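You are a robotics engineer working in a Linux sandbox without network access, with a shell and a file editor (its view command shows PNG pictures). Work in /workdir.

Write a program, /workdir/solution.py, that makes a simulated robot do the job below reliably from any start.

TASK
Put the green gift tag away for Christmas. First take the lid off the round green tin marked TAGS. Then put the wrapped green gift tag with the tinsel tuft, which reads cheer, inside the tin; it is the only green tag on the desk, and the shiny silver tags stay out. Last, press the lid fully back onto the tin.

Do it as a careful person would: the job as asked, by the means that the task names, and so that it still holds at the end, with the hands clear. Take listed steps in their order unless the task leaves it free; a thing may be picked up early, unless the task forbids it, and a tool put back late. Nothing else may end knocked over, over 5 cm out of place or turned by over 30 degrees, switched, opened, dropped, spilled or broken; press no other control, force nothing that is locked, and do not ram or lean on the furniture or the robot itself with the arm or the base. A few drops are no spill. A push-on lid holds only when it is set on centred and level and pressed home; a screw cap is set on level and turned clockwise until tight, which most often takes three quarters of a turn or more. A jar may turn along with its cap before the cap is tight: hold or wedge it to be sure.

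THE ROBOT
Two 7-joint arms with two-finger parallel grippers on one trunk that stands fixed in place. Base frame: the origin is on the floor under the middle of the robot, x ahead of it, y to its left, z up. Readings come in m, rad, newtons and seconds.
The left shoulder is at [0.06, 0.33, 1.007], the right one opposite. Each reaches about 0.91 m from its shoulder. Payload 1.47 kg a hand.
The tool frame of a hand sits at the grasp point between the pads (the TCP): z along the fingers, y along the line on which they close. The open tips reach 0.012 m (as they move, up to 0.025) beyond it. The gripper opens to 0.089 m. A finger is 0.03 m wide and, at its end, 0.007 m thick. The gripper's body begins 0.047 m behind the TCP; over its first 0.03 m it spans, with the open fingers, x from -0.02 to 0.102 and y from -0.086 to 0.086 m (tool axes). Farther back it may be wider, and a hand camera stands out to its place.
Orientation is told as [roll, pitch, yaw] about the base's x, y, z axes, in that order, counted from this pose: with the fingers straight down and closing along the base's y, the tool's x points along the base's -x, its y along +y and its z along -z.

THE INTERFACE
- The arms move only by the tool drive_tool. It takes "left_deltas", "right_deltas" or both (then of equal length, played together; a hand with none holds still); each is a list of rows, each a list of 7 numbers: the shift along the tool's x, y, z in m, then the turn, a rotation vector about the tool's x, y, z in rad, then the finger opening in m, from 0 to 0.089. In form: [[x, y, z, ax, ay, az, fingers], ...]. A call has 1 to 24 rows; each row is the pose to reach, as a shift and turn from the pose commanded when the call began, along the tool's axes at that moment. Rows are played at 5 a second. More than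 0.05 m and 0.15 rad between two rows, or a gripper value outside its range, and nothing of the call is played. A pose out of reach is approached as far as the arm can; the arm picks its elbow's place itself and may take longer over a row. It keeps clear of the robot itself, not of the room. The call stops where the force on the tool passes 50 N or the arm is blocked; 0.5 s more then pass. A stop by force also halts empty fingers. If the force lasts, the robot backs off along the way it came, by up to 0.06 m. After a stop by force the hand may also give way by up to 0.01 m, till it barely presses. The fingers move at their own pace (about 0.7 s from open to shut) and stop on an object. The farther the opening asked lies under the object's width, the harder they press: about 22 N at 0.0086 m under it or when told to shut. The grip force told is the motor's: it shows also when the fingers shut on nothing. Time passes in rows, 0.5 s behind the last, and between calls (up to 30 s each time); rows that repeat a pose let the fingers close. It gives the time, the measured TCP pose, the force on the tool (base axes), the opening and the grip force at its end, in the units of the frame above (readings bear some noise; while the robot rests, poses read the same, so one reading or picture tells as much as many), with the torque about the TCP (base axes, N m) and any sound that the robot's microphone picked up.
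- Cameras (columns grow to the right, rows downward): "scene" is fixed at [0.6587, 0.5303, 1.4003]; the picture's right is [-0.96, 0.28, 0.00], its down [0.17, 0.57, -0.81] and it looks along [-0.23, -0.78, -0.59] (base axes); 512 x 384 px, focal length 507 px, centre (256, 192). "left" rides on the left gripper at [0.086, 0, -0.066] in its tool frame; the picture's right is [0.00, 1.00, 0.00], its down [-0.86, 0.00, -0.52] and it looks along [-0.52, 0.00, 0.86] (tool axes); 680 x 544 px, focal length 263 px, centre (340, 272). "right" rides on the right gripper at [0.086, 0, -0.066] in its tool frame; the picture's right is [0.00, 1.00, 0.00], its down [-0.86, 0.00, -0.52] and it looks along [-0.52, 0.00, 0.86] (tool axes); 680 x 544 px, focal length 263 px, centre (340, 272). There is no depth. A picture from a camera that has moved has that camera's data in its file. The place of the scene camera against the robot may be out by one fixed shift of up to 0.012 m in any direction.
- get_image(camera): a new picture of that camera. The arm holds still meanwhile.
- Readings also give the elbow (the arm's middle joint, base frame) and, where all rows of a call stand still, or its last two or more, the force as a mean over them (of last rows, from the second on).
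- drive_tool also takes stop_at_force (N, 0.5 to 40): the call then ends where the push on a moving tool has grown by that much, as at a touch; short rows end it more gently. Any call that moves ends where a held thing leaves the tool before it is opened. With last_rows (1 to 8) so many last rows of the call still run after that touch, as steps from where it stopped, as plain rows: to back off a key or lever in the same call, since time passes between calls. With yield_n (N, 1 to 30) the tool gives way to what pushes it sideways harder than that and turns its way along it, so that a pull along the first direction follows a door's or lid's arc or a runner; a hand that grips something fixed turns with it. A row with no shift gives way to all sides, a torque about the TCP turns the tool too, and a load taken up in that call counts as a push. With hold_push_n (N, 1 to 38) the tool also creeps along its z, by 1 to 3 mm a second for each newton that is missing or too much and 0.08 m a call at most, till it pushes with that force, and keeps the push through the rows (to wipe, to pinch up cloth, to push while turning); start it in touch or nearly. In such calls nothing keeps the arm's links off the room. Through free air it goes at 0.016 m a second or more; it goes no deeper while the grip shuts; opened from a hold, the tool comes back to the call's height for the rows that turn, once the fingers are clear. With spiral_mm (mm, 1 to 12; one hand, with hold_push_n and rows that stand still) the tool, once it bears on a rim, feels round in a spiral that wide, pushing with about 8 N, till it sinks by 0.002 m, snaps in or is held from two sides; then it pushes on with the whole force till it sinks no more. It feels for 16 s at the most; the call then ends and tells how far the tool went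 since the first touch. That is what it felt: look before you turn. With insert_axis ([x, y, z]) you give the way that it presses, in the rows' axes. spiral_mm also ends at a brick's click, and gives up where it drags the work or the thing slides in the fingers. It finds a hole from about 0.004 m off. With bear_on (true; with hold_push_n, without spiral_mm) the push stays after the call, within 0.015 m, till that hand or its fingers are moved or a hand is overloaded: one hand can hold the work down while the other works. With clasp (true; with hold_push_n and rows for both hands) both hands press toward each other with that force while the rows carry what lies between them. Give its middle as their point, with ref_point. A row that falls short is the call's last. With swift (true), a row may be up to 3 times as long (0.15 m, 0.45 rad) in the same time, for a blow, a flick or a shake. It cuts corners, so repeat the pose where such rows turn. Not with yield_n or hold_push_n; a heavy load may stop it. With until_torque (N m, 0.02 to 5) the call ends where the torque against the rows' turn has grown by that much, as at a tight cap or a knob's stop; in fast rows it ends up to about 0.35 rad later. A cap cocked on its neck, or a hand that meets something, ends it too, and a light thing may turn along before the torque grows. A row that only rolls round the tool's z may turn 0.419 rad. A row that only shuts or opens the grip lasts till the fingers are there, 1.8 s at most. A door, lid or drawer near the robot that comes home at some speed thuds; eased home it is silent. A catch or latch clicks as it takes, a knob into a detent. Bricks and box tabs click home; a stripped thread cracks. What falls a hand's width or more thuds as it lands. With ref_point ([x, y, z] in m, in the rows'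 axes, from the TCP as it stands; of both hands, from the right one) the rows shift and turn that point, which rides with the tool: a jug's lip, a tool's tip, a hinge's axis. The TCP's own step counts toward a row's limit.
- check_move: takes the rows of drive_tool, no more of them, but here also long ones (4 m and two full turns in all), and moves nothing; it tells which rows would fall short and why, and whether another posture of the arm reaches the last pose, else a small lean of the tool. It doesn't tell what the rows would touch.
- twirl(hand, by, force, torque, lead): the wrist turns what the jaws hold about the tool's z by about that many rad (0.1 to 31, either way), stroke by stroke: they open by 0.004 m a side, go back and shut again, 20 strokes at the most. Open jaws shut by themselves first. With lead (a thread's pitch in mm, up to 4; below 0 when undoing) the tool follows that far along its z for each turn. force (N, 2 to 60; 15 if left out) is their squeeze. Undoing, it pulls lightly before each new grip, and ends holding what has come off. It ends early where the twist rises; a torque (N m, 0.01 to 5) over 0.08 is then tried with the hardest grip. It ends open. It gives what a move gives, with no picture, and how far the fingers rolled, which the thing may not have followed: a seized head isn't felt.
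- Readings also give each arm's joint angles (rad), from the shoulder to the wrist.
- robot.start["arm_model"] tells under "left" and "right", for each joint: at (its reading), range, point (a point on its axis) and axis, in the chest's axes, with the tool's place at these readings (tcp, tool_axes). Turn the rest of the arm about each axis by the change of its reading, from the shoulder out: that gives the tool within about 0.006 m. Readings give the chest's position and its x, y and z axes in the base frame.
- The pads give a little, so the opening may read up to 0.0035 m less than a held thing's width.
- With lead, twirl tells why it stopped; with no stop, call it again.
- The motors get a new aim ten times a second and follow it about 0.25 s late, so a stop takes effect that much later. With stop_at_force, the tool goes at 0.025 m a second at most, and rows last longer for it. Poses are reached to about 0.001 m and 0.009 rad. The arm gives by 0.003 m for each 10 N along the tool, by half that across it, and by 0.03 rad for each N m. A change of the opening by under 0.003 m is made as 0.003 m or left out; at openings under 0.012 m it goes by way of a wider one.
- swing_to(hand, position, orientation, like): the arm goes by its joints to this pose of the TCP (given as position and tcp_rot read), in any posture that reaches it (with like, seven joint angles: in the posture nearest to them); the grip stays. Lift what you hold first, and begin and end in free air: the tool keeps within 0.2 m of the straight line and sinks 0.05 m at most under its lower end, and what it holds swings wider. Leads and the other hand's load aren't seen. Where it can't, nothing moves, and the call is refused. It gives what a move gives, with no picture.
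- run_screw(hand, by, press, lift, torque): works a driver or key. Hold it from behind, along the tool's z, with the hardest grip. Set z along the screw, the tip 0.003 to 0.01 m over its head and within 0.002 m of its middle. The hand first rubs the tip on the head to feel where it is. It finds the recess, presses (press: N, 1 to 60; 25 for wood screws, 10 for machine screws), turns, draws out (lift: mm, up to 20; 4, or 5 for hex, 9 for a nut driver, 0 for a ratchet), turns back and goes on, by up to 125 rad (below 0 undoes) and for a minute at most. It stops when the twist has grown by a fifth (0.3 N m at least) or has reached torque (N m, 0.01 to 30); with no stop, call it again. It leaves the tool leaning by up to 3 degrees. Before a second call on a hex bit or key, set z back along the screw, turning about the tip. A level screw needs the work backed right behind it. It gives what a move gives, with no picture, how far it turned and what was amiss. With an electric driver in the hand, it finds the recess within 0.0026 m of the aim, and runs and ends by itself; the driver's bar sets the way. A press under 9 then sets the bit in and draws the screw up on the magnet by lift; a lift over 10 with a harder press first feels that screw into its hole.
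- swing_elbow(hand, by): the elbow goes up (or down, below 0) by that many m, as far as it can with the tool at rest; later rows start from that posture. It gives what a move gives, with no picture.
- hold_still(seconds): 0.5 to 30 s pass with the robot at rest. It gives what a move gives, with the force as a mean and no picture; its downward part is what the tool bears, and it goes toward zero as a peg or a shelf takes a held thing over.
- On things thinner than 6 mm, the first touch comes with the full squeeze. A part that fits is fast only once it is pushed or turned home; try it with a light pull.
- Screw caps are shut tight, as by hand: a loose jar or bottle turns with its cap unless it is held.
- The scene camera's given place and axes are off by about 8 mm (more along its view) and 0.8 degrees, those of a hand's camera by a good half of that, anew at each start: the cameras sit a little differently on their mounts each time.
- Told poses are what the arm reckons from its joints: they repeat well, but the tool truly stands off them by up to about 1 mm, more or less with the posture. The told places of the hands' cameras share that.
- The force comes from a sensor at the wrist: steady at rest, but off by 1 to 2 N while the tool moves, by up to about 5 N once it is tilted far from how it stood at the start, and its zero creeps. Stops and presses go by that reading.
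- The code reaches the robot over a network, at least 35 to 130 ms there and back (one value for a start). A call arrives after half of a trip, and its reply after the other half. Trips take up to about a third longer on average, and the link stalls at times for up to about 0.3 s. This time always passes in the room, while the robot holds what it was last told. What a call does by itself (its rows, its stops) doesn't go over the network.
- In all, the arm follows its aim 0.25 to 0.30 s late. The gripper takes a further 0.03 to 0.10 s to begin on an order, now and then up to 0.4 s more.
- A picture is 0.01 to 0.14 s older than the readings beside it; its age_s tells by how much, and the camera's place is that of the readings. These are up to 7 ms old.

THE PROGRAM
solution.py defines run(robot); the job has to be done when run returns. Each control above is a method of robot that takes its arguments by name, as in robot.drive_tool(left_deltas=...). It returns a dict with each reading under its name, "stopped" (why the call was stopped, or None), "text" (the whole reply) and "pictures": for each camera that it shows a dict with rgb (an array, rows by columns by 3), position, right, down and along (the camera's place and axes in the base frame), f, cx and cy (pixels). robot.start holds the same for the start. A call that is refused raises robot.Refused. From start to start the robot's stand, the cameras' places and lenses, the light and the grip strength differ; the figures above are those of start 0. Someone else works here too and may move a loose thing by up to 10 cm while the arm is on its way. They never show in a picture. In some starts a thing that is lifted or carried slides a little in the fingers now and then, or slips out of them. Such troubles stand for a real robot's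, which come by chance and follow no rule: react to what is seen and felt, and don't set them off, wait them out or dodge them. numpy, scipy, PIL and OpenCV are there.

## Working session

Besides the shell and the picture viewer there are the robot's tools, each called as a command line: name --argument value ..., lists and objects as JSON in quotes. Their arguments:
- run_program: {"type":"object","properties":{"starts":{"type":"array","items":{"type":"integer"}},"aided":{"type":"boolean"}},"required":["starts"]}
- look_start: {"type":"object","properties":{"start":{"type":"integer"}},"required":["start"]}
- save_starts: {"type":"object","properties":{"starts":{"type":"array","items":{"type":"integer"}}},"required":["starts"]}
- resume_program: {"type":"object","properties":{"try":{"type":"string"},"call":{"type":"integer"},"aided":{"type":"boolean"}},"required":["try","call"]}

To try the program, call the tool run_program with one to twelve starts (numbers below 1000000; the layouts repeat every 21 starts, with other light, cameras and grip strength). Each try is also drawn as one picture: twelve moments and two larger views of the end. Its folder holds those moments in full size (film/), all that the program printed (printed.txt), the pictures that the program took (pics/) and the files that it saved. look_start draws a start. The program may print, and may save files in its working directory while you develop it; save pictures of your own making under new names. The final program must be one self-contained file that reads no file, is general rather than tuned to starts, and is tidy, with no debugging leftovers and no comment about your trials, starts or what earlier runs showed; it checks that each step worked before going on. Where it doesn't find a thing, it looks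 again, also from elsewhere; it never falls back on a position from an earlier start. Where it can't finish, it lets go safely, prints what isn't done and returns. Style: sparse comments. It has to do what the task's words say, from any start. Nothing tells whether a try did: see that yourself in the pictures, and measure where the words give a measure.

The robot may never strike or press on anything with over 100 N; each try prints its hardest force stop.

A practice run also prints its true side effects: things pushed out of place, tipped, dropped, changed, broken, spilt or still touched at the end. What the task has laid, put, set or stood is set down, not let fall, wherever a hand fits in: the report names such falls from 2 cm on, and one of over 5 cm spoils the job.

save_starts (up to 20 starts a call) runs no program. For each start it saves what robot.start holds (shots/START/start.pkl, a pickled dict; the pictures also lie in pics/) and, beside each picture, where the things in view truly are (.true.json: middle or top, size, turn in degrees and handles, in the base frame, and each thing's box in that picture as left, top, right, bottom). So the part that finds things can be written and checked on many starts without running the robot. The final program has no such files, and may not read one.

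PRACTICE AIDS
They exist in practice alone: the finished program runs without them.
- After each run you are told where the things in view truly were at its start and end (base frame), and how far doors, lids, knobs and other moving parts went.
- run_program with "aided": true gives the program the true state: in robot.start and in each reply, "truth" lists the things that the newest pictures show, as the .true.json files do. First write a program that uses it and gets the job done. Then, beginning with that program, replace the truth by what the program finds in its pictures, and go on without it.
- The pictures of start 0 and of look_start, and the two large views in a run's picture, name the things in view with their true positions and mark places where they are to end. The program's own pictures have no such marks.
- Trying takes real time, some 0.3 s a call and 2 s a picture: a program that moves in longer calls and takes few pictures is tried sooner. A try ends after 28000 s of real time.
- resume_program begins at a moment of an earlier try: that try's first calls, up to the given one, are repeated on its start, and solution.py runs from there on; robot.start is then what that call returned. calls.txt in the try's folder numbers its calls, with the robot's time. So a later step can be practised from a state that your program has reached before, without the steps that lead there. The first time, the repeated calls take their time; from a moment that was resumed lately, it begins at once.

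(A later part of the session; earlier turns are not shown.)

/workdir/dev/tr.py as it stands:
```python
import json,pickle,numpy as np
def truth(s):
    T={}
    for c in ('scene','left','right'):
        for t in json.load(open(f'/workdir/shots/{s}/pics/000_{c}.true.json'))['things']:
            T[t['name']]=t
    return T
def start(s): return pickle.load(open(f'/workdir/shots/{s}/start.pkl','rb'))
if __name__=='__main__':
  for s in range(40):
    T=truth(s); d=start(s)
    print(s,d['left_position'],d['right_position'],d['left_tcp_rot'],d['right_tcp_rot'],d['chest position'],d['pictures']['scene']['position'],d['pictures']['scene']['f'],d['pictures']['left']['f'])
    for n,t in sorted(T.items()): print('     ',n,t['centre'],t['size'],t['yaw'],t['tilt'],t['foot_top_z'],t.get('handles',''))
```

View /workdir/dev/z.png

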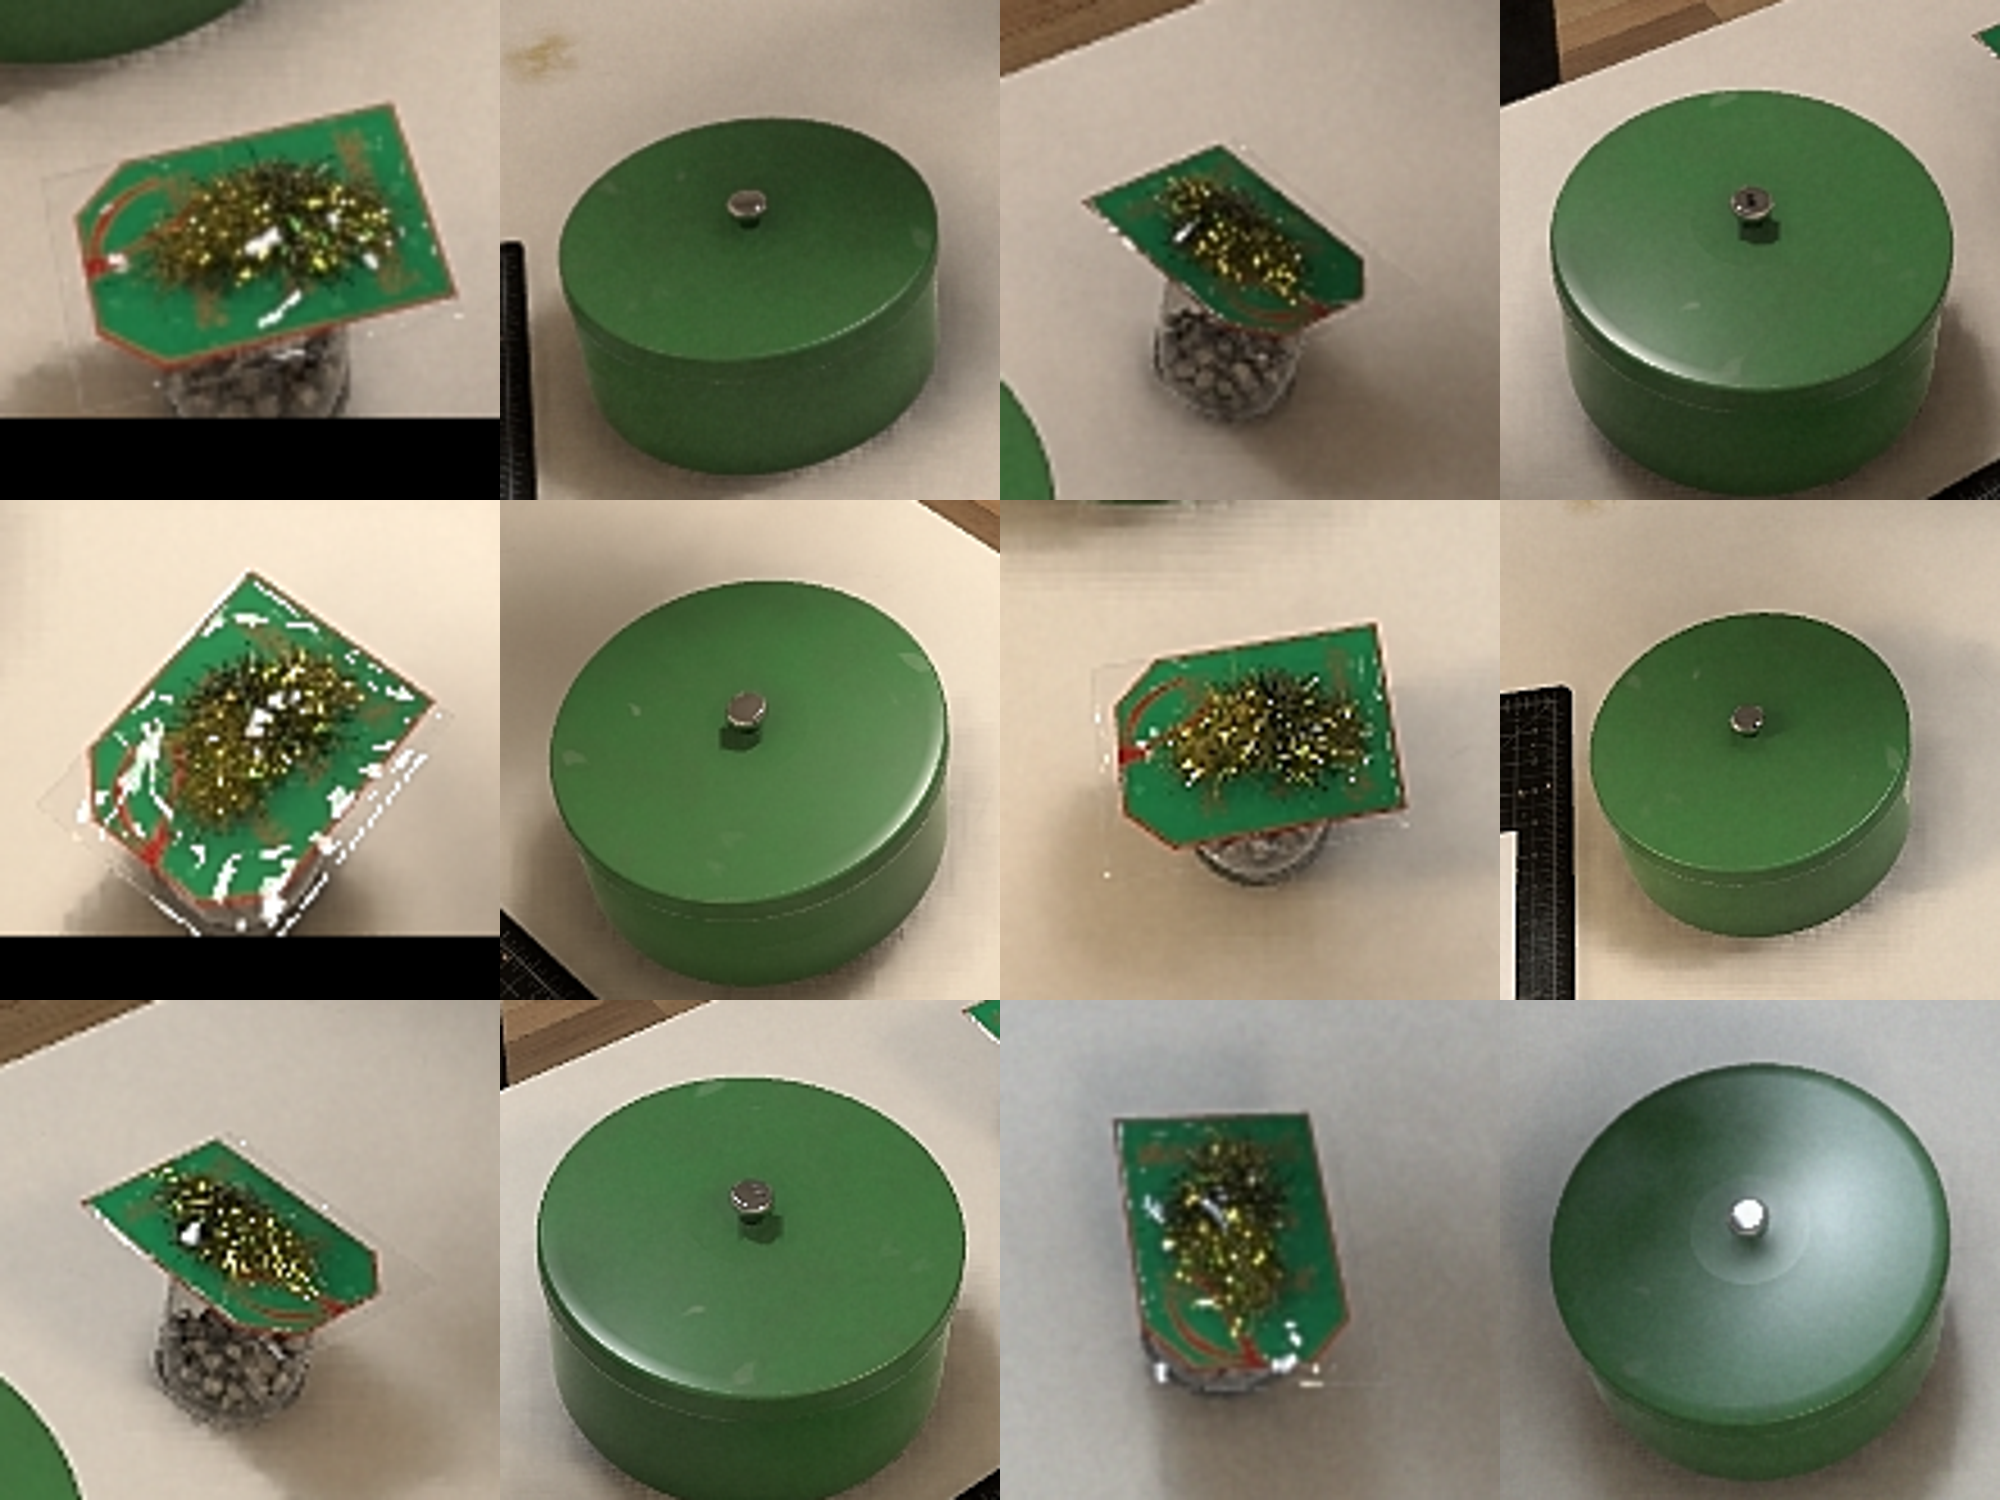

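```bash
cd /workdir; cat > dev/lib0.py <<'E'
import numpy as np, cv2, pickle
from scipy.spatial.transform import Rotation as Rot
np.set_printoptions(precision=4,suppress=True,linewidth=200)
DOWN=np.diag([-1.,1.,-1.])
def rot(ax,a): return Rot.from_euler(ax,a,degrees=True).as_matrix()
class Rig:
    def __init__(s,robot):
        s.r=robot; s.s=dict(robot.start); s.T={}; s.note(robot.start)
        s.grip={h:min(.089,robot.start[h+'_grip_width']) for h in('left','right')}
    def note(s,rep):
        s.s.update(rep)
        t=rep.get('truth')
        if t:
            if isinstance(t,dict): t=t.get('things',t)
            for x in t: s.T[x['name']]=x
        return rep
    def pose(s,h):
        return np.array(s.s[h+'_position']),Rot.from_euler('xyz',s.s[h+'_tcp_rot']).as_matrix()@DOWN
    def rows(s,h,p,R=None,grip=None,step=.04,turn=.13):
        p0,R0=s.pose(h)
        if R is None: R=R0
        if grip is not None: s.grip[h]=grip
        d=R0.T@(np.array(p)-p0); w=Rot.from_matrix(R0.T@R).as_rotvec()
        n=max(1,int(np.ceil(max(np.linalg.norm(d)/step,np.linalg.norm(w)/turn))))
        return [[*map(float,d*k/n),*map(float,w*k/n),s.grip[h]] for k in range(1,n+1)]
    def move(s,h,p,R=None,grip=None,step=.04,turn=.13,hold=0,**kw):
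        for _ in range(6):
            rows=s.rows(h,p,R,grip,step,turn)
            more=len(rows)>24
            rows=(rows+[rows[-1]]*hold)[:24]
            rep=s.note(s.r.drive_tool(**{h+'_deltas':rows},**kw))
            if rep['stopped'] or not more: break
        return rep
    def fingers(s,h,w):
        s.grip[h]=w
        return s.note(s.r.drive_tool(**{h+'_deltas':[[0]*6+[w]]}))
    def pic(s,c):
        return s.note(s.r.get_image(camera=c))['pictures'][c]
    def show(s,h,tag=''):
        d=s.s
        print(tag,'t',d['clock'],d[h+'_position'],d[h+'_tcp_rot'],'F',d[h+'_ft_force'],'M',d[h+'_wrist_torque'],'w',d[h+'_grip_width'],d[h+'_finger_force'],d['stopped'])
    def tr(s,*names):
        for n in names:
            t=s.T.get(n,{}); print('   TRUE',n,t.get('centre'),t.get('size'),t.get('yaw'),t.get('tilt'),t.get('foot_top_z'))
E
cat > dev/e1.py <<'E'
def run(robot):
    g=Rig(robot); print(robot.start['truth'])
    k=np.array(g.T['lid']['handles'][0]); h='right'
    rep=g.move(h,k+[0,0,.15],DOWN); print(rep['text'],rep.keys(),rep['pictures'].keys()); g.pic(h)
    g.move(h,k+[0,0,.06],DOWN,.05); g.pic(h)
    g.move(h,k+[0,0,.016],DOWN,.05,stop_at_force=4); g.show(h); g.pic(h)
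    g.fingers(h,0); g.show(h); g.pic(h)
    for i in range(14):
        rep=g.note(robot.drive_tool(right_deltas=[[0,0,-.002,0,0,0,0]]*3)); g.show(h); 
        if i%2: g.pic('scene'); g.tr('lid','tag tin')
    print(rep['text'])
    g.pic('left')
    for i in range(18):
        rep=g.note(robot.drive_tool(right_deltas=[[0,0,.002,0,0,0,0]]*3)); g.show(h); print(rep.get('sound'))
        if i%2: g.pic('scene'); g.tr('lid','tag tin')
    g.move(h,k+[0,0,.018],DOWN)
    g.fingers(h,.05)
    g.move(h,k+[0,0,.15],DOWN)
E
cat dev/lib0.py dev/e1.py > solution.py
```

```text
(no output)
```

run_program --starts '[0]' --aided true

```text
start 0: the program ran to its end; ended at 55 s after 60 calls; force stops 0; side effects: none; picture: runs/003_start0/film.png
truly, at the start (base frame, m): tag tin middle [0.62, -0.15, 0.801], turned -90.0 degrees; gift tag middle [0.6, 0.09, 0.833], turned -90.0 degrees; jar lid middle [0.6, 0.09, 0.822], turned -90.0 degrees; pearl beads jar middle [0.6, 0.09, 0.792], turned -90.0 degrees; lid middle [0.62, -0.15, 0.847], turned -90.0 degrees
truly, at the end (base frame, m): tag tin middle [0.62, -0.15, 0.801], turned -90.0 degrees; gift tag middle [0.6, 0.09, 0.833], turned -90.0 degrees; lid middle [0.62, -0.15, 0.847], turned -90.0 degrees; jar lid middle [0.6, 0.09, 0.822], turned -90.0 degrees; pearl beads jar middle [0.6, 0.09, 0.792], turned -90.0 degrees; cover of the winter card middle [0.847, -0.07, 0.763], turned to -0.0 degrees (shut 0.0, open 170.0); craft mat middle [0.9, -0.05, 0.76], turned -90.0 degrees; gift tag middle [0.896, 0.085, 0.771], turned -76.0 degrees; gift tag middle [0.993, -0.096, 0.771], turned -106.0 degrees; gift tag middle [0.972, 0.015, 0.768], turned -70.0 degrees
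truly, parts that move: cover of the winter card turns from 0 (shut) to 170 (open) degrees: -0 at the start, -0 to -0 on the way, -0 at the end
88]
   TRUE tag tin [0.62, -0.15, 0.801] [0.196, 0.196, 0.085] -90.0 0 [0.759, 0.844]
 t 36.6 [0.6198, -0.1498, 0.8891] [-0.007, 0.002, 0.003] F [-0.3, -0.2, -1.0] M [0.02, -0.04, 0.0] w 0.0212 21.1 None
None
 t 37.9 [0.6201, -0.1493, 0.8875] [-0.007, 0.002, 0.003] F [0.1, -0.3, -1.0] M [0.04, 0.01, 0.01] w 0.0212 22.0 None
None
   TRUE lid [0.62, -0.15, 0.859] [0.202, 0.202, 0.034] -90.0 0 [0.842, 0.876]
   TRUE tag tin [0.62, -0.15, 0.801] [0.196, 0.196, 0.085] -90.0 0 [0.759, 0.844]
 t 39.2 [0.6202, -0.1495, 0.8849] [-0.007, 0.002, 0.003] F [0.1, -0.3, -1.2] M [0.04, 0.0, 0.0] w 0.0212 22.0 None
None
 t 40.5 [0.6203, -0.1495, 0.8837] [-0.007, 0.002, 0.003] F [0.0, -0.3, -1.1] M [0.04, -0.02, 0.01] w 0.0212 21.6 None
None
   TRUE lid [0.62, -0.15, 0.855] [0.202, 0.202, 0.034] -90.0 0 [0.838, 0.872]
   TRUE tag tin [0.62, -0.15, 0.801] [0.196, 0.196, 0.085] -90.0 0 [0.759, 0.844]
 t 41.8 [0.6203, -0.1493, 0.8817] [-0.006, 0.0, 0.004] F [0.1, -0.1, -1.0] M [0.03, 0.0, 0.0] w 0.0212 21.4 None
None
 t 43.0 [0.6199, -0.1493, 0.8792] [-0.007, 0.002, 0.003] F [0.0, 0.0, -1.2] M [0.0, 0.0, 0.0] w 0.0212 22.1 None
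None
   TRUE lid [0.62, -0.149, 0.851] [0.202, 0.202, 0.034] -90.0 0 [0.834, 0.867]
   TRUE tag tin [0.62, -0.15, 0.801] [0.196, 0.196, 0.085] -90.0 0 [0.759, 0.844]
 t 44.4 [0.6199, -0.1497, 0.8774] [-0.007, 0.002, 0.003] F [-0.1, -0.1, -1.1] M [0.0, -0.02, 0.01] w 0.0212 22.0 None
None
 t 45.6 [0.6203, -0.1494, 0.8767] [-0.007, 0.0, 0.003] F [-0.3, 0.0, 1.6] M [-0.03, -0.04, 0.01] w 0.0212 21.9 None
None
   TRUE lid [0.62, -0.15, 0.848] [0.202, 0.202, 0.034] -90.0 0 [0.831, 0.865]
   TRUE tag tin [0.62, -0.15, 0.801] [0.196, 0.196, 0.085] -90.0 0 [0.759, 0.844]
 t 47.1 [0.6206, -0.1495, 0.8766] [-0.007, 0.0, 0.003] F [-1.1, -0.5, 5.4] M [-0.02, 0.0, 0.01] w 0.0212 21.5 None
None
 t 48.3 [0.6202, -0.15, 0.8756] [-0.007, -0.002, 0.003] F [-1.7, -1.1, 7.2] M [-0.05, 0.01, 0.01] w 0.0212 21.7 None
None
   TRUE lid [0.62, -0.15, 0.847] [0.202, 0.202, 0.034] -90.0 0 [0.83, 0.864]
   TRUE tag tin [0.62, -0.15, 0.801] [0.196, 0.196, 0.085] -90.0 0 [0.759, 0.844]
 t 49.7 [0.6202, -0.15, 0.8756] [-0.007, -0.002, 0.003] F [-4.9, -1.1, 10.6] M [-0.05, 0.02, 0.0] w 0.0212 22.1 None
None
 t 50.9 [0.6202, -0.15, 0.8756] [-0.005, -0.002, 0.003] F [-6.7, -1.6, 14.1] M [-0.01, 0.06, 0.01] w 0.0212 21.7 None
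None
   TRUE lid [0.62, -0.15, 0.847] [0.202, 0.202, 0.034] -90.0 0 [0.83, 0.864]
   TRUE tag tin [0.62, -0.15, 0.801] [0.196, 0.196, 0.085] -90.0 0 [0.759, 0.844]
```

```bash
cd /workdir; head -c 7500 runs/003_start0/printed.txt | tail -c 6300; ls runs/003_start0 runs/003_start0/pics | head -30
```

```text
h: 0.0887
right_finger_force: 0.1
right_joint angles: [0.866, 0.49, -0.754, 1.395, 0.335, 1.386, -3.03]
right_elbow: [0.1991, -0.2221, 1.2479]
right joints allow a turn about the tool's z of: [6.283, 0.0]
chest position: [0.0, -0.0001, 1.007]
chest axes: [[1.0, 0.0, 0.0], [0.0, 1.0, 0.0], [0.0, 0.0, 1.0]] dict_keys(['stopped', 'text', 'clock', 'left_position', 'left_tcp_rot', 'left_ft_force', 'left_wrist_torque', 'left_grip_width', 'left_finger_force', 'left_joint angles', 'left_elbow', 'right_position', 'right_tcp_rot', 'right_ft_force', 'right_wrist_torque', 'right_grip_width', 'right_finger_force', 'right_joint angles', 'right_elbow', "right joints allow a turn about the tool's z of", 'chest position', 'chest axes', 'truth', 'pictures']) dict_keys([])
 t 7.7 [0.6195, -0.1499, 0.8755] [0.002, 0.0, -0.002] F [-0.4, -0.4, -0.1] M [0.07, -0.05, 0.0] w 0.0499 0.1 None
 t 9.0 [0.6202, -0.1498, 0.8756] [-0.007, 0.002, 0.003] F [-0.2, -0.5, 0.1] M [-0.01, 0.03, -0.01] w 0.0212 22.2 None
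 t 10.4 [0.62, -0.1501, 0.8771] [-0.007, 0.002, 0.003] F [-0.1, -0.1, -1.2] M [0.02, -0.02, 0.0] w 0.0212 22.0 None
 t 11.6 [0.6203, -0.15, 0.8786] [-0.007, 0.0, 0.003] F [0.1, -0.1, -1.0] M [0.01, 0.0, 0.0] w 0.0212 21.6 None
   TRUE lid [0.62, -0.15, 0.85] [0.202, 0.202, 0.034] -90.0 0 [0.833, 0.867]
   TRUE tag tin [0.62, -0.15, 0.801] [0.196, 0.196, 0.085] -90.0 0 [0.759, 0.844]
 t 13.0 [0.62, -0.1501, 0.881] [-0.007, 0.002, 0.003] F [-0.1, -0.1, -1.0] M [0.01, -0.01, 0.0] w 0.0212 22.0 None
 t 14.2 [0.6198, -0.1492, 0.8827] [-0.007, 0.002, 0.003] F [0.0, -0.2, -1.2] M [0.04, -0.01, 0.0] w 0.0212 22.1 None
   TRUE lid [0.62, -0.149, 0.854] [0.202, 0.202, 0.034] -90.0 0 [0.837, 0.871]
   TRUE tag tin [0.62, -0.15, 0.801] [0.196, 0.196, 0.085] -90.0 0 [0.759, 0.844]
 t 15.5 [0.6198, -0.1494, 0.8854] [-0.005, 0.002, 0.003] F [-0.1, 0.0, -1.4] M [-0.01, -0.01, -0.01] w 0.0212 21.9 None
 t 16.7 [0.62, -0.1495, 0.8865] [-0.007, 0.002, 0.004] F [0.0, 0.0, -1.3] M [0.0, 0.0, 0.0] w 0.0212 21.4 None
   TRUE lid [0.62, -0.149, 0.858] [0.202, 0.202, 0.034] -90.0 0 [0.841, 0.875]
   TRUE tag tin [0.62, -0.15, 0.801] [0.196, 0.196, 0.085] -90.0 0 [0.759, 0.844]
 t 18.1 [0.6197, -0.1495, 0.889] [-0.005, 0.002, 0.004] F [0.0, -0.1, -1.3] M [0.02, 0.0, 0.0] w 0.0212 21.6 None
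 t 19.3 [0.6201, -0.1494, 0.8914] [-0.005, 0.0, 0.004] F [0.0, 0.0, -1.4] M [0.0, -0.01, 0.0] w 0.0212 22.3 None
   TRUE lid [0.62, -0.15, 0.863] [0.202, 0.202, 0.034] -90.0 0 [0.846, 0.88]
   TRUE tag tin [0.62, -0.15, 0.801] [0.196, 0.196, 0.085] -90.0 0 [0.759, 0.844]
 t 20.6 [0.62, -0.1496, 0.8927] [-0.005, 0.002, 0.004] F [0.1, -0.2, -1.3] M [0.03, 0.0, 0.0] w 0.0212 21.9 None
 t 21.9 [0.6202, -0.1496, 0.8952] [-0.005, 0.0, 0.004] F [0.1, -0.1, -1.2] M [0.01, 0.01, -0.01] w 0.0212 22.2 None
   TRUE lid [0.62, -0.15, 0.866] [0.202, 0.202, 0.034] -90.0 0 [0.85, 0.883]
   TRUE tag tin [0.62, -0.15, 0.801] [0.196, 0.196, 0.085] -90.0 0 [0.759, 0.844]
 t 23.4 [0.6195, -0.1496, 0.8973] [-0.005, 0.002, 0.004] F [0.1, -0.2, -1.1] M [0.03, 0.01, -0.01] w 0.0212 22.0 None
 t 24.8 [0.6196, -0.1496, 0.8999] [-0.005, 0.002, 0.004] F [-0.1, -0.3, -1.0] M [0.04, -0.02, 0.0] w 0.0212 22.0 None
   TRUE lid [0.62, -0.15, 0.871] [0.202, 0.202, 0.034] -90.0 0 [0.854, 0.888]
   TRUE tag tin [0.62, -0.15, 0.801] [0.196, 0.196, 0.085] -90.0 0 [0.759, 0.844]
 t 26.2 [0.6198, -0.1495, 0.9012] [-0.005, 0.002, 0.004] F [0.1, -0.2, -1.1] M [0.03, 0.0, 0.0] w 0.0212 21.8 None
 t 27.4 [0.62, -0.1497, 0.9035] [-0.007, 0.0, 0.004] F [-0.1, -0.3, -1.3] M [0.04, -0.02, -0.01] w 0.0212 22.1 None
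   TRUE lid [0.62, -0.15, 0.875] [0.202, 0.202, 0.034] -90.0 0 [0.858, 0.892]
   TRUE tag tin [0.62, -0.15, 0.801] [0.196, 0.196, 0.085] -90.0 0 [0.759, 0.844]
clock: 27.4
left_position: [0.3705, 0.1259, 1.0818]
left_tcp_rot: [0.0, 0.0, -0.002]
left_ft_force: [-0.2, 0.1, 0.0]
left_mean force: [-0.28, 0.14, 0.04]
left_wrist_torque: [-0.01, -0.04, 0.0]
left_grip_width: 0.0887
left_finger_force: 0.0
left_joint angles: [0.707, -0.363, -0.103, 2.072, -0.037, 1.431, -2.525]
left_elbow: [0.022, 0.3701, 1.299]
right_position: [0.62, -0.1497, 0.9035]
right_tcp_rot: [-0.007, 0.0, 0.004]
right_ft_force: [-0.1, -0.3, -1.3]
right_mean force: [-0.14, -0.29, -1.22]
right_wrist_torque: [0.04, -0.02, -0.01]
right_grip_width: 0.0212
right_finger_force: 22.1
right_joint angles: [0.834, 0.541, -0.654, 1.609, 0.351, 1.115, -3.051]
right_elbow: [0.2091, -0.213, 1.237]
right joints allow a turn about the tool's z of: [6.283, 0.0]
chest position: [0.0, -0.0001, 1.007]
chest axes: [[1.0, 0.0, 0.0], [0.0, 1.0, 0.0], [0.0, 0.0, 1.0]]
 t 28.9 [0.6199, -0.1497, 0.9014] [-0.007, 0.002, 0.004] F [0.1, -0.2, -1.5] M [0.03, 0.02, 0.0] w 0.0212 22.3 None
None
 t 30.1 [0.62, -0.1497, 0.8996] [-0.007, 0.002, 0.004] F [0.2, -0.2, -1.2] M [0.03, 0.02, 0.01] w 0.0212 22.1 None
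None
   TRUE lid [0.62, -0.15, 0.871] [0.202, 0.202, 0.034] -90.0 0 [0.854, 0.888]
   TRUE tag tin [0.62, -0.15, 0.801] [0.196, 0.196, 0.085] -90.0 0 [0.759, 0.844]
 t 31.5 [0.6201, -0.1497, 0.897] [-0.007, 0.002, 0.004] F [0.0, -0.3, -1.1] M [0.04, 0.0, 0.01] w 0.0212 21.4 None
None
 t 32.7 [0.6201, -0.1497, 0.8951] [-0.005, 0.002, 0.004] F [0.1, -0.1, -1.2] M [0.02, 0.01, 0.0] w 0.0212 21.2 None
None
   TRUE lid [0.62, -0.15, 0.866] [0.202, 0.202, 0.034] -90.0 0 [0.85, 0.883]
   TRUE tag tin [0.62, -0.15, 0.801] [0.196, 0.196, 0.085] -90.0 0 [0.759, 0.844]
 t 34.0 [0.62, -0.1498, 0.893] [-0.007, 0.002, 0.003] F [-0.2, -0.3, -1.1] M [0.05, -0.03, 0.0] w 0.0212 21.9 None
None
 t 35.2 [0.6199, -0.1496, 0.8913] [-0.007, 0.002, 0.003] F [0.0, -0.1, -1.1] M [0.02, -0.01, 0.0] w 0.0212 21.4 None
None
   TRUE lid [0.62, -0.15, 0.863] [0.202, 0.202, 0.034] -90.0 0 [0.846, 0.88]
   TRUE tag tin [0.62, -0.15, 0.801] [0.196, 0.196, 0.085] -90.0 0 [0.759, 0.844]
 t 36.6 [0.6198, -0.1498, 0.8891] [-0.007, 0.002, 0.003] F [-0.3, -0.2, -1.0] M [0.02, -0.04, 0.0] w 0.0212 21.1 None
None
 t 37.9 [0.6201, -0.1493, 0.8875] [-0.007, 0.002, 0.003] F [0.1, -0.3, -1.0] M [0.04, 0.01, 0.01] w 0.0212 22.0 None
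None
   TRUE lid [0.62, -0.15, 0.859] [0.202, 0.202, 0.034] -90.0 0 [0.842, 0.876]
   TRUE tag tin [0.62, -0.15, 0.801] [0.196, 0.196, 0.085] -90.0 0 [0.759, 0.844]
 t 39.2 [0.6202, -0.1495, 0.8849] [-0.007, 0.002, 0.003] F [0.1, -0.3, -1.2] M [0.04, 0.0, 0.0] w 0.0runs/003_start0:
calls.txt
film
film.png
pics
printed.txt
solution.py

runs/003_start0/pics:
000_left.json
000_left.png
000_right.json
000_right.png
000_scene.json
000_scene.png
002_right.json
002_right.png
005_right.json
005_right.png
007_right.json
007_right.png
009_right.json
009_right.png
013_scene.json
013_scene.png
016_scene.json
016_scene.png
019_scene.json
019_scene.png
022_scene.json
```

View /workdir/runs/003_start0/film.png

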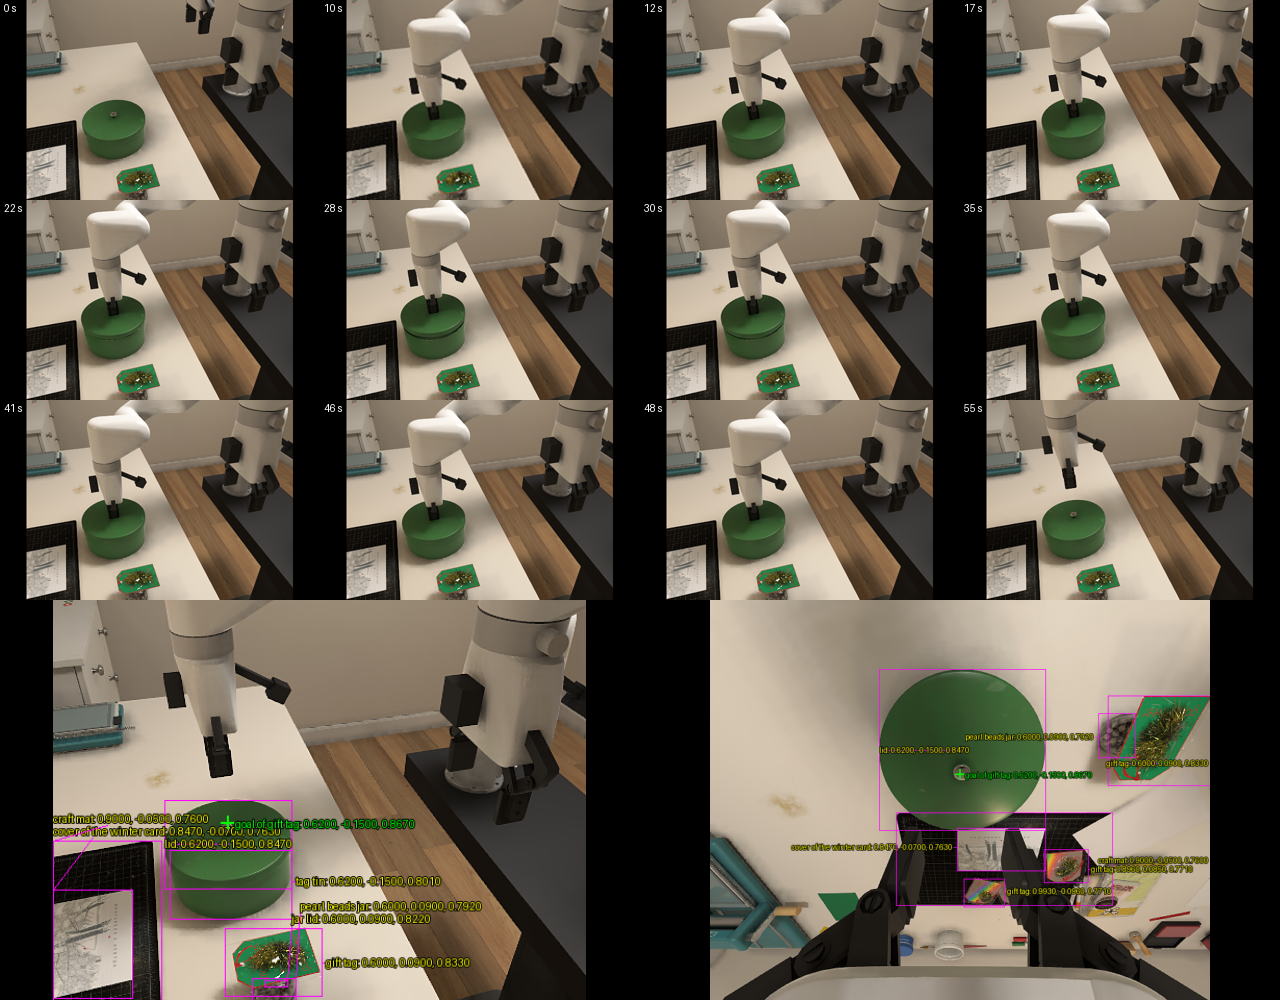

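```bash
cd /workdir; python3 - <<'E'
s=open('dev/lib0.py').read()
s=s.replace("for x in t: s.T[x['name']]=x","""for x in t:
                if x['name']=='gift tag' and x['centre'][0]>.8: continue
                s.T[x['name']]=x""")
open('dev/lib0.py','w').write(s)
E
cat > dev/e2.py <<'E'
def run(robot):
    g=Rig(robot)
    c=np.array(g.T['gift tag']['centre']); h='left'
    g.move(h,c+[0,0,.15],DOWN); g.pic(h)
    g.move(h,c+[0.03,0,.05],DOWN); g.pic(h)
    g.move(h,c+[-0.05,0,.01],DOWN) if 0 else None
    g.fingers(h,0)
    for d in [(0,0),(0,.012),(0,.02),(0,.025),(0,.029),(0,-.02),(0,-.027),(.02,0),(-.02,0)]:
        g.move(h,c+[*d,.04],DOWN,hold=1)
        g.move(h,c+[*d,.015],DOWN,step=.0012,stop_at_force=1.5); g.show(h,str(d)); g.pic('scene'); g.tr('gift tag')
        g.move(h,c+[*d,.04],DOWN,step=.005)
    g.move(h,c+[-.05,.15,.04],DOWN)
    g.move(h,c+[-.05,.15,-.035],DOWN)
    g.move(h,c+[-.05,.15,-.06],DOWN,step=.0012,stop_at_force=1.5); g.show(h,'desk closed')
    for w in (.02,.04,.06,.089):
        g.move(h,c+[-.05,.15,-.04],DOWN); g.fingers(h,w)
        g.move(h,c+[-.05,.15,-.068],DOWN,step=.0012,stop_at_force=1.5); g.show(h,'desk %g'%w)
    g.move(h,c+[-.15,.15,.1],DOWN)
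    g.move(h,c+[-.15,0,.1],DOWN)
    g.move(h,c+[-.13,0,-.01],rot('y',-20)@DOWN); g.pic(h); g.show(h)
    g.move(h,c+[-.15,0,.1],DOWN)
E
cat dev/lib0.py dev/e2.py > solution.py
```

```text
(no output)
```

run_program --starts '[2]' --aided true

```text
start 2: the program ran to its end; ended at 94 s after 61 calls; force stops 0; side effects: none; picture: runs/004_start2/film.png
truly, at the start (base frame, m): tag tin middle [0.62, -0.1, 0.801], turned -90.0 degrees; gift tag middle [0.6, 0.14, 0.833], turned -90.0 degrees; lid middle [0.62, -0.1, 0.847], turned -90.0 degrees; pearl beads jar middle [0.6, 0.14, 0.792], turned -90.0 degrees
truly, at the end (base frame, m): tag tin middle [0.62, -0.1, 0.801], turned -90.0 degrees; gift tag middle [0.599, 0.14, 0.833], turned -90.0 degrees; jar lid middle [0.6, 0.14, 0.822], turned -90.0 degrees; pearl beads jar middle [0.6, 0.14, 0.792], turned -90.0 degrees; lid middle [0.62, -0.1, 0.847], turned -90.0 degrees; paper sheet middle [0.781, 0.255, 0.761], its own corners [[0.76, 0.382, 0.759], [0.657, 0.288, 0.759], [0.802, 0.128, 0.762], [0.905, 0.222, 0.762]], 100% lying open; paper sheet middle [0.784, 0.26, 0.761], its own corners [[0.76, 0.386, 0.759], [0.659, 0.29, 0.759], [0.807, 0.133, 0.762], [0.909, 0.229, 0.762]], 100% lying open
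truly, parts that move: cover of the winter card turns from 0 (shut) to 170 (open) degrees: -0 at the start, -0 to -0 on the way, -0 at the end
.8559] [0.0, 0.0, 0.0] F [0.0, 0.0, -0.2] M [0.01, -0.01, 0.0] w 0.0 19.8 stopped in row 16 (left hand): the force on the tool changed by as much as was asked; the commanded pose now lies on the row's line, as far along as the tool got
   TRUE gift tag [0.599, 0.14, 0.833] [0.082, 0.109, 0.01] -90.0 0 [0.828, 0.839]
(0.02, 0) t 52.8 [0.6201, 0.1395, 0.8626] [0.0, 0.002, 0.0] F [0.0, 0.2, 0.1] M [-0.02, 0.03, 0.0] w 0.0 22.5 stopped in row 11 (left hand): the force on the tool changed by as much as was asked; the commanded pose now lies on the row's line, as far along as the tool got
   TRUE gift tag [0.6, 0.14, 0.833] [0.082, 0.109, 0.01] -90.0 0 [0.828, 0.839]
(-0.02, 0) t 58.3 [0.58, 0.1397, 0.8629] [0.0, -0.002, 0.0] F [0.1, 0.3, 0.7] M [-0.04, 0.01, 0.0] w 0.0 21.9 stopped in row 11 (left hand): the force on the tool changed by as much as was asked; the commanded pose now lies on the row's line, as far along as the tool got
   TRUE gift tag [0.6, 0.14, 0.833] [0.082, 0.109, 0.01] -90.0 0 [0.828, 0.839]
desk closed t 67.2 [0.5497, 0.2909, 0.7835] [0.0, 0.004, 0.0] F [0.2, 0.1, 0.0] M [-0.03, 0.03, 0.0] w 0.0 19.9 stopped in row 15 (left hand): the force on the tool changed by as much as was asked; the commanded pose now lies on the row's line, as far along as the tool got
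desk 0.02 t 71.6 [0.55, 0.2898, 0.7843] [0.0, 0.002, 0.0] F [0.1, 0.1, 0.2] M [-0.01, 0.03, 0.0] w 0.02 0.1 stopped in row 9 (left hand): the force on the tool changed by as much as was asked; the commanded pose now lies on the row's line, as far along as the tool got
desk 0.04 t 76.2 [0.5503, 0.29, 0.7832] [0.0, -0.003, 0.0] F [0.2, 0.2, 0.4] M [-0.03, 0.03, -0.01] w 0.04 0.1 stopped in row 10 (left hand): the force on the tool changed by as much as was asked; the commanded pose now lies on the row's line, as far along as the tool got
desk 0.06 t 81.2 [0.5498, 0.2902, 0.7803] [0.0, -0.003, 0.0] F [0.2, 0.3, 0.0] M [-0.05, 0.03, 0.0] w 0.06 0.0 stopped in row 13 (left hand): the force on the tool changed by as much as was asked; the commanded pose now lies on the row's line, as far along as the tool got
desk 0.089 t 87.8 [0.5507, 0.29, 0.7715] [0.005, 0.002, 0.0] F [0.0, 0.1, 0.3] M [-0.03, 0.02, -0.01] w 0.0887 0.0 stopped in row 20 (left hand): the force on the tool changed by as much as was asked; the commanded pose now lies on the row's line, as far along as the tool got
 t 92.2 [0.4697, 0.14, 0.8236] [0.002, -0.349, -0.004] F [0.6, 0.1, 0.3] M [-0.02, 0.09, 0.0] w 0.0887 0.1 None
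```

```bash
cd /workdir; sed -i "s/d\[h+'_finger_force'\],d\['stopped'\])/d[h+'_finger_force'],(d['stopped'] or '')[:75])/" dev/lib0.py; cut -c1-110 runs/004_start2/printed.txt | head -14; cat > dev/mont.py <<'E'
import sys,glob
from PIL import Image
def mont(files,out='/workdir/dev/z.png',cols=3,scale=1.):
    ims=[f if not isinstance(f,str) else Image.open(f) for f in files]
    ims=[i if isinstance(i,Image.Image) else Image.fromarray(i) for i in ims]
    w=int(max(i.width for i in ims)*scale); h=int(max(i.height for i in ims)*scale)
    cols=min(cols,len(ims)); M=Image.new('RGB',(w*cols,h*((len(ims)+cols-1)//cols)))
    for k,i in enumerate(ims): M.paste(i.resize((int(i.width*scale),int(i.height*scale)),Image.LANCZOS),((k%cols)*w,(k//cols)*h))
    M.save(out)
if __name__=='__main__':
    mont(sys.argv[3:],cols=int(sys.argv[1]),scale=float(sys.argv[2]))
E
python3 dev/mont.py 3 1 $(ls runs/004_start2/pics/*left.png | tail -3)
```

```text
(0, 0) t 11.2 [0.6, 0.1405, 0.8629] [0.0, 0.0, 0.0] F [0.3, 0.0, 0.5] M [-0.01, 0.01, 0.0] w 0.0 21.8 stopped 
   TRUE gift tag [0.6, 0.14, 0.833] [0.082, 0.109, 0.01] -90.0 0 [0.828, 0.838]
(0, 0.012) t 16.3 [0.6003, 0.1519, 0.8628] [0.0, 0.0, 0.0] F [-0.1, 0.3, 0.2] M [-0.03, 0.01, 0.0] w 0.0 20.2 
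   TRUE gift tag [0.6, 0.14, 0.833] [0.082, 0.109, 0.01] -90.0 0 [0.828, 0.839]
(0, 0.02) t 22.0 [0.6003, 0.1598, 0.8589] [0.0, 0.0, 0.0] F [0.0, 0.3, 0.2] M [-0.03, 0.03, 0.0] w 0.0 20.3 st
   TRUE gift tag [0.6, 0.14, 0.833] [0.082, 0.109, 0.01] -90.0 0 [0.828, 0.839]
(0, 0.025) t 28.5 [0.6004, 0.1658, 0.8558] [0.0, 0.0, 0.0] F [0.0, 0.5, -0.2] M [-0.07, 0.0, 0.0] w 0.0 19.9 s
   TRUE gift tag [0.6, 0.14, 0.833] [0.082, 0.109, 0.01] -90.0 0 [0.828, 0.839]
(0, 0.029) t 35.3 [0.5999, 0.1687, 0.8542] [0.0, 0.0, 0.0] F [0.0, 0.2, 0.3] M [-0.03, 0.0, 0.0] w 0.0 21.9 st
   TRUE gift tag [0.6, 0.14, 0.833] [0.082, 0.109, 0.01] -90.0 0 [0.828, 0.839]
(0, -0.02) t 41.3 [0.6003, 0.1203, 0.8602] [0.0, 0.002, 0.0] F [-0.1, 0.2, 0.2] M [-0.03, 0.0, 0.0] w 0.0 19.7
   TRUE gift tag [0.6, 0.14, 0.833] [0.082, 0.109, 0.01] -90.0 0 [0.828, 0.839]
(0, -0.027) t 47.5 [0.6001, 0.1131, 0.8559] [0.0, 0.0, 0.0] F [0.0, 0.0, -0.2] M [0.01, -0.01, 0.0] w 0.0 19.8
   TRUE gift tag [0.599, 0.14, 0.833] [0.082, 0.109, 0.01] -90.0 0 [0.828, 0.839]
```

View /workdir/dev/z.png

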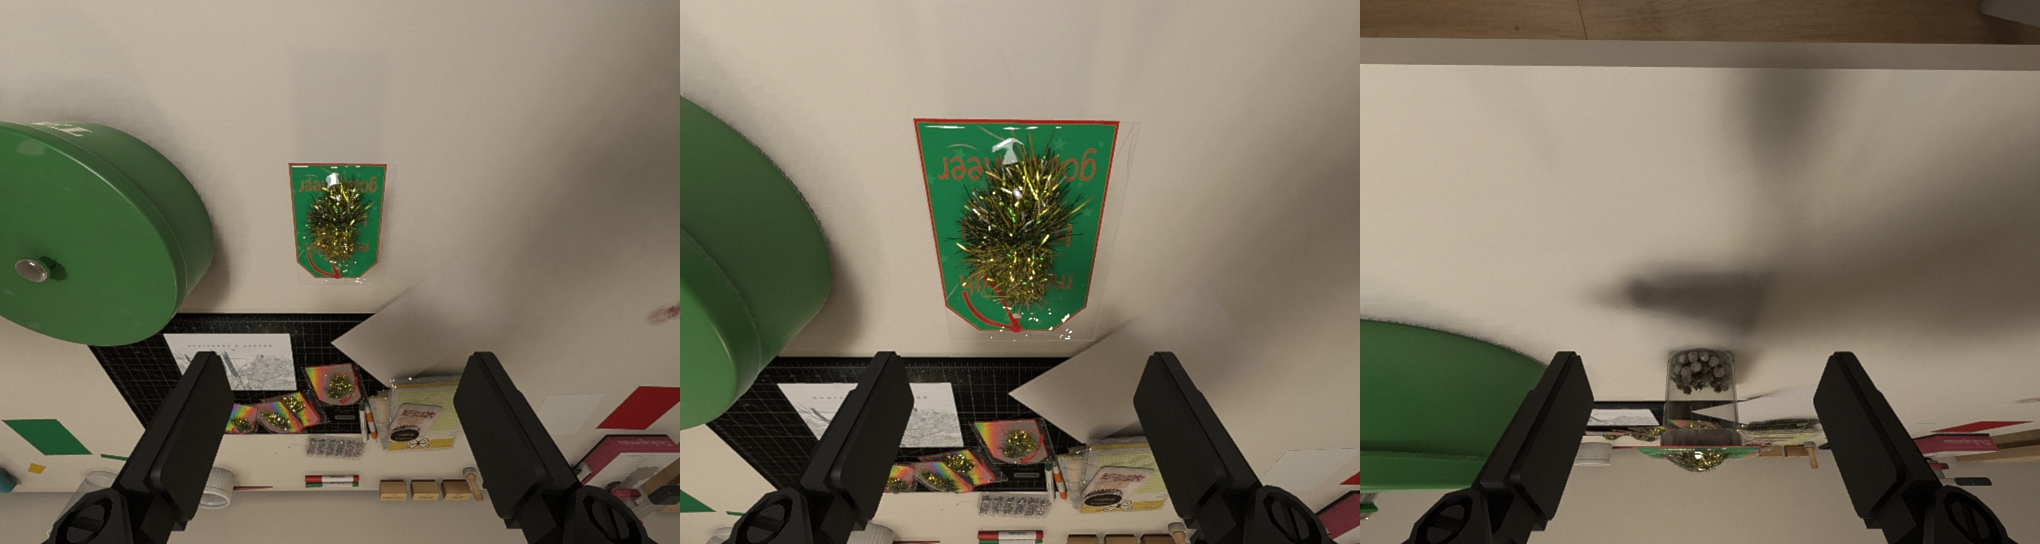

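```bash
cd /workdir; cat > dev/kin.py <<'E'
import sys; sys.path.insert(0,'/workdir/dev')
from tr import *
from lib0 import *
from scipy.optimize import least_squares
M=start(0)['arm_model']
def fk(h,q):
    m=M[h]; R=np.eye(3); t=np.zeros(3); pts=[]
    for i in range(7):
        p=np.array(m['point'][i]); pts.append(R@p+t+[0,0,1.007])
        Q=Rot.from_rotvec(np.array(m['axis'][i])*(q[i]-m['at'][i])).as_matrix()
        t=t+R@(p-Q@p); R=R@Q
    return R@m['tcp']+t+[0,0,1.007],R@np.array(m['tool_axes']).T,np.array(pts)
def ik(h,p,R,q0):
    lo,hi=np.array(M[h]['range']).T
    def f(q):
        a,B,_=fk(h,q); return np.r_[(a-p)*10,Rot.from_matrix(R.T@B).as_rotvec()*3,(q-q0)*.01]
    r=least_squares(f,np.clip(q0,lo+.01,hi-.01),bounds=(lo,hi)); return r.x,np.linalg.norm(r.fun[:6])
def side(yaw,tilt,s):
    z=np.array([np.cos(np.radians(tilt)),0,-np.sin(np.radians(tilt))]); x=np.array([0,s,0.])
    return rot('z',yaw)@np.c_[x,np.cross(z,x),z]
if __name__=='__main__':
    h='left'
    for P in ([.54,.09,.829],[.49,.19,.829]):
      for s in (1,-1):
        for yaw in (0,-30,-60):
          for tilt in (5,20):
            q=np.array(M[h]['at']); p0,R0,_=fk(h,q); R=side(yaw,tilt,s); w=Rot.from_matrix(R0.T@R).as_rotvec()
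            for u in np.linspace(0,1,15):
                q,e=ik(h,p0+(np.array(P)-p0)*u,R0@Rot.from_rotvec(w*u).as_matrix(),q)
            pts=fk(h,q)[2]
            print(P,s,yaw,tilt,q.round(2),round(e,3),'elb',pts[3].round(2),'wr',pts[5].round(3))
E
python3 dev/kin.py
```

```text
[0.54, 0.09, 0.829] 1 0 5 [ 0.74  0.48  0.02  2.44 -2.36  1.33 -1.73] 0.0 elb [0.19 0.21 1.24] wr [0.301 0.102 0.925]
[0.54, 0.09, 0.829] 1 0 20 [ 0.67  0.33  0.    2.41 -2.32  0.93 -1.88] 0.0 elb [0.17 0.24 1.27] wr [0.333 0.113 0.981]
[0.54, 0.09, 0.829] 1 -30 5 [ 1.34  0.63 -0.79  2.56 -3.05  1.33 -1.15] 0.0 elb [0.14 0.14 1.22] wr [0.317 0.183 0.92 ]
[0.54, 0.09, 0.829] 1 -30 20 [-1.1   1.4   1.28  2.46 -3.05  0.78 -3.05] 0.062 elb [0.24 0.57 1.04] wr [0.381 0.268 0.927]
[0.54, 0.09, 0.829] 1 -60 5 [ 2.11 -1.38 -1.84  2.07 -3.05 -0.04 -3.05] 0.925 elb [0.25 0.55 1.05] wr [0.493 0.321 0.944]
[0.54, 0.09, 0.829] 1 -60 20 [-1.77 -2.02  1.66  2.15  0.12 -1.66 -3.05] 0.755 elb [0.16 0.08 0.87] wr [0.461 0.27  0.901]
[0.54, 0.09, 0.829] -1 0 5 [ 0.56  1.03  0.24  2.19  0.69 -1.66 -1.69] 0.0 elb [0.29 0.17 1.11] wr [0.288 0.081 0.775]
[0.54, 0.09, 0.829] -1 0 20 [-1.46 -1.06  2.27  2.48  0.66 -0.74 -0.86] 0.0 elb [0.07 0.05 1.12] wr [0.288 0.14  0.859]
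[0.54, 0.09, 0.829] -1 -30 5 [ 2.55 -1.53 -2.18  2.43 -0.45 -1.38 -2.73] 0.0 elb [0.33 0.46 0.99] wr [0.29  0.154 0.82 ]
[0.54, 0.09, 0.829] -1 -30 20 [ 2.6  -1.21 -2.11  2.52 -0.01 -1.26 -2.59] 0.0 elb [0.33 0.44 1.09] wr [0.295 0.157 0.876]
[0.54, 0.09, 0.829] -1 -60 5 [ 1.93 -1.8  -2.04  2.45 -0.57 -0.28 -3.05] 0.0 elb [0.2  0.58 0.92] wr [0.351 0.266 0.844]
[0.54, 0.09, 0.829] -1 -60 20 [ 2.08 -1.39 -1.93  2.51 -0.14 -0.38 -3.05] 0.0 elb [0.25 0.56 1.04] wr [0.357 0.255 0.907]
[0.49, 0.19, 0.829] 1 0 5 [ 0.57  0.34  0.05  2.77 -2.52  1.47 -1.6 ] 0.0 elb [0.18 0.25 1.27] wr [0.251 0.192 0.926]
[0.49, 0.19, 0.829] 1 0 20 [ 0.53  0.12 -0.01  2.74 -2.55  0.98 -1.74] 0.0 elb [0.14 0.29 1.29] wr [0.284 0.202 0.984]
[0.49, 0.19, 0.829] 1 -30 5 [-1.61 -0.86  2.13  2.84 -3.04  1.63 -0.85] 0.0 elb [0.11 0.09 1.18] wr [0.256 0.267 0.907]
[0.49, 0.19, 0.829] 1 -30 20 [ 1.63 -1.26 -1.83  2.65 -3.05  0.55 -3.05] 0.247 elb [0.13 0.61 1.08] wr [0.336 0.362 0.946]
[0.49, 0.19, 0.829] 1 -60 5 [-1.55 -2.02  2.04  2.48  0.59 -1.66 -3.05] 1.346 elb [0.1  0.08 0.86] wr [0.349 0.326 0.844]
[0.49, 0.19, 0.829] 1 -60 20 [-1.55 -2.02  1.88  2.51  0.21 -1.66 -3.05] 1.392 elb [0.11 0.07 0.86] wr [0.362 0.311 0.894]
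[0.49, 0.19, 0.829] -1 0 5 [ 0.91  1.02 -0.25  2.57  0.73 -1.66 -1.13] 0.0 elb [0.24 0.12 1.12] wr [0.238 0.223 0.782]
[0.49, 0.19, 0.829] -1 0 20 [ 0.34  0.75  0.27  2.67  0.58 -1.54 -1.59] 0.0 elb [0.28 0.24 1.19] wr [0.232 0.189 0.842]
[0.49, 0.19, 0.829] -1 -30 5 [ 1.94 -1.69 -2.27  2.74 -0.67 -1.11 -3.02] 0.0 elb [0.2  0.58 0.94] wr [0.239 0.248 0.842]
[0.49, 0.19, 0.829] -1 -30 20 [ 2.11 -1.3  -2.1   2.82 -0.21 -1.18 -2.81] 0.0 elb [0.25 0.56 1.06] wr [0.246 0.248 0.89 ]
[0.49, 0.19, 0.829] -1 -60 5 [ 1.43 -1.79 -2.15  2.62 -0.7   0.06 -3.05] 0.0 elb [0.06 0.61 0.92] wr [0.301 0.366 0.844]
[0.49, 0.19, 0.829] -1 -60 20 [ 1.62 -1.36 -1.98  2.71 -0.32 -0.13 -3.05] 0.0 elb [0.12 0.62 1.05] wr [0.307 0.355 0.907]
```

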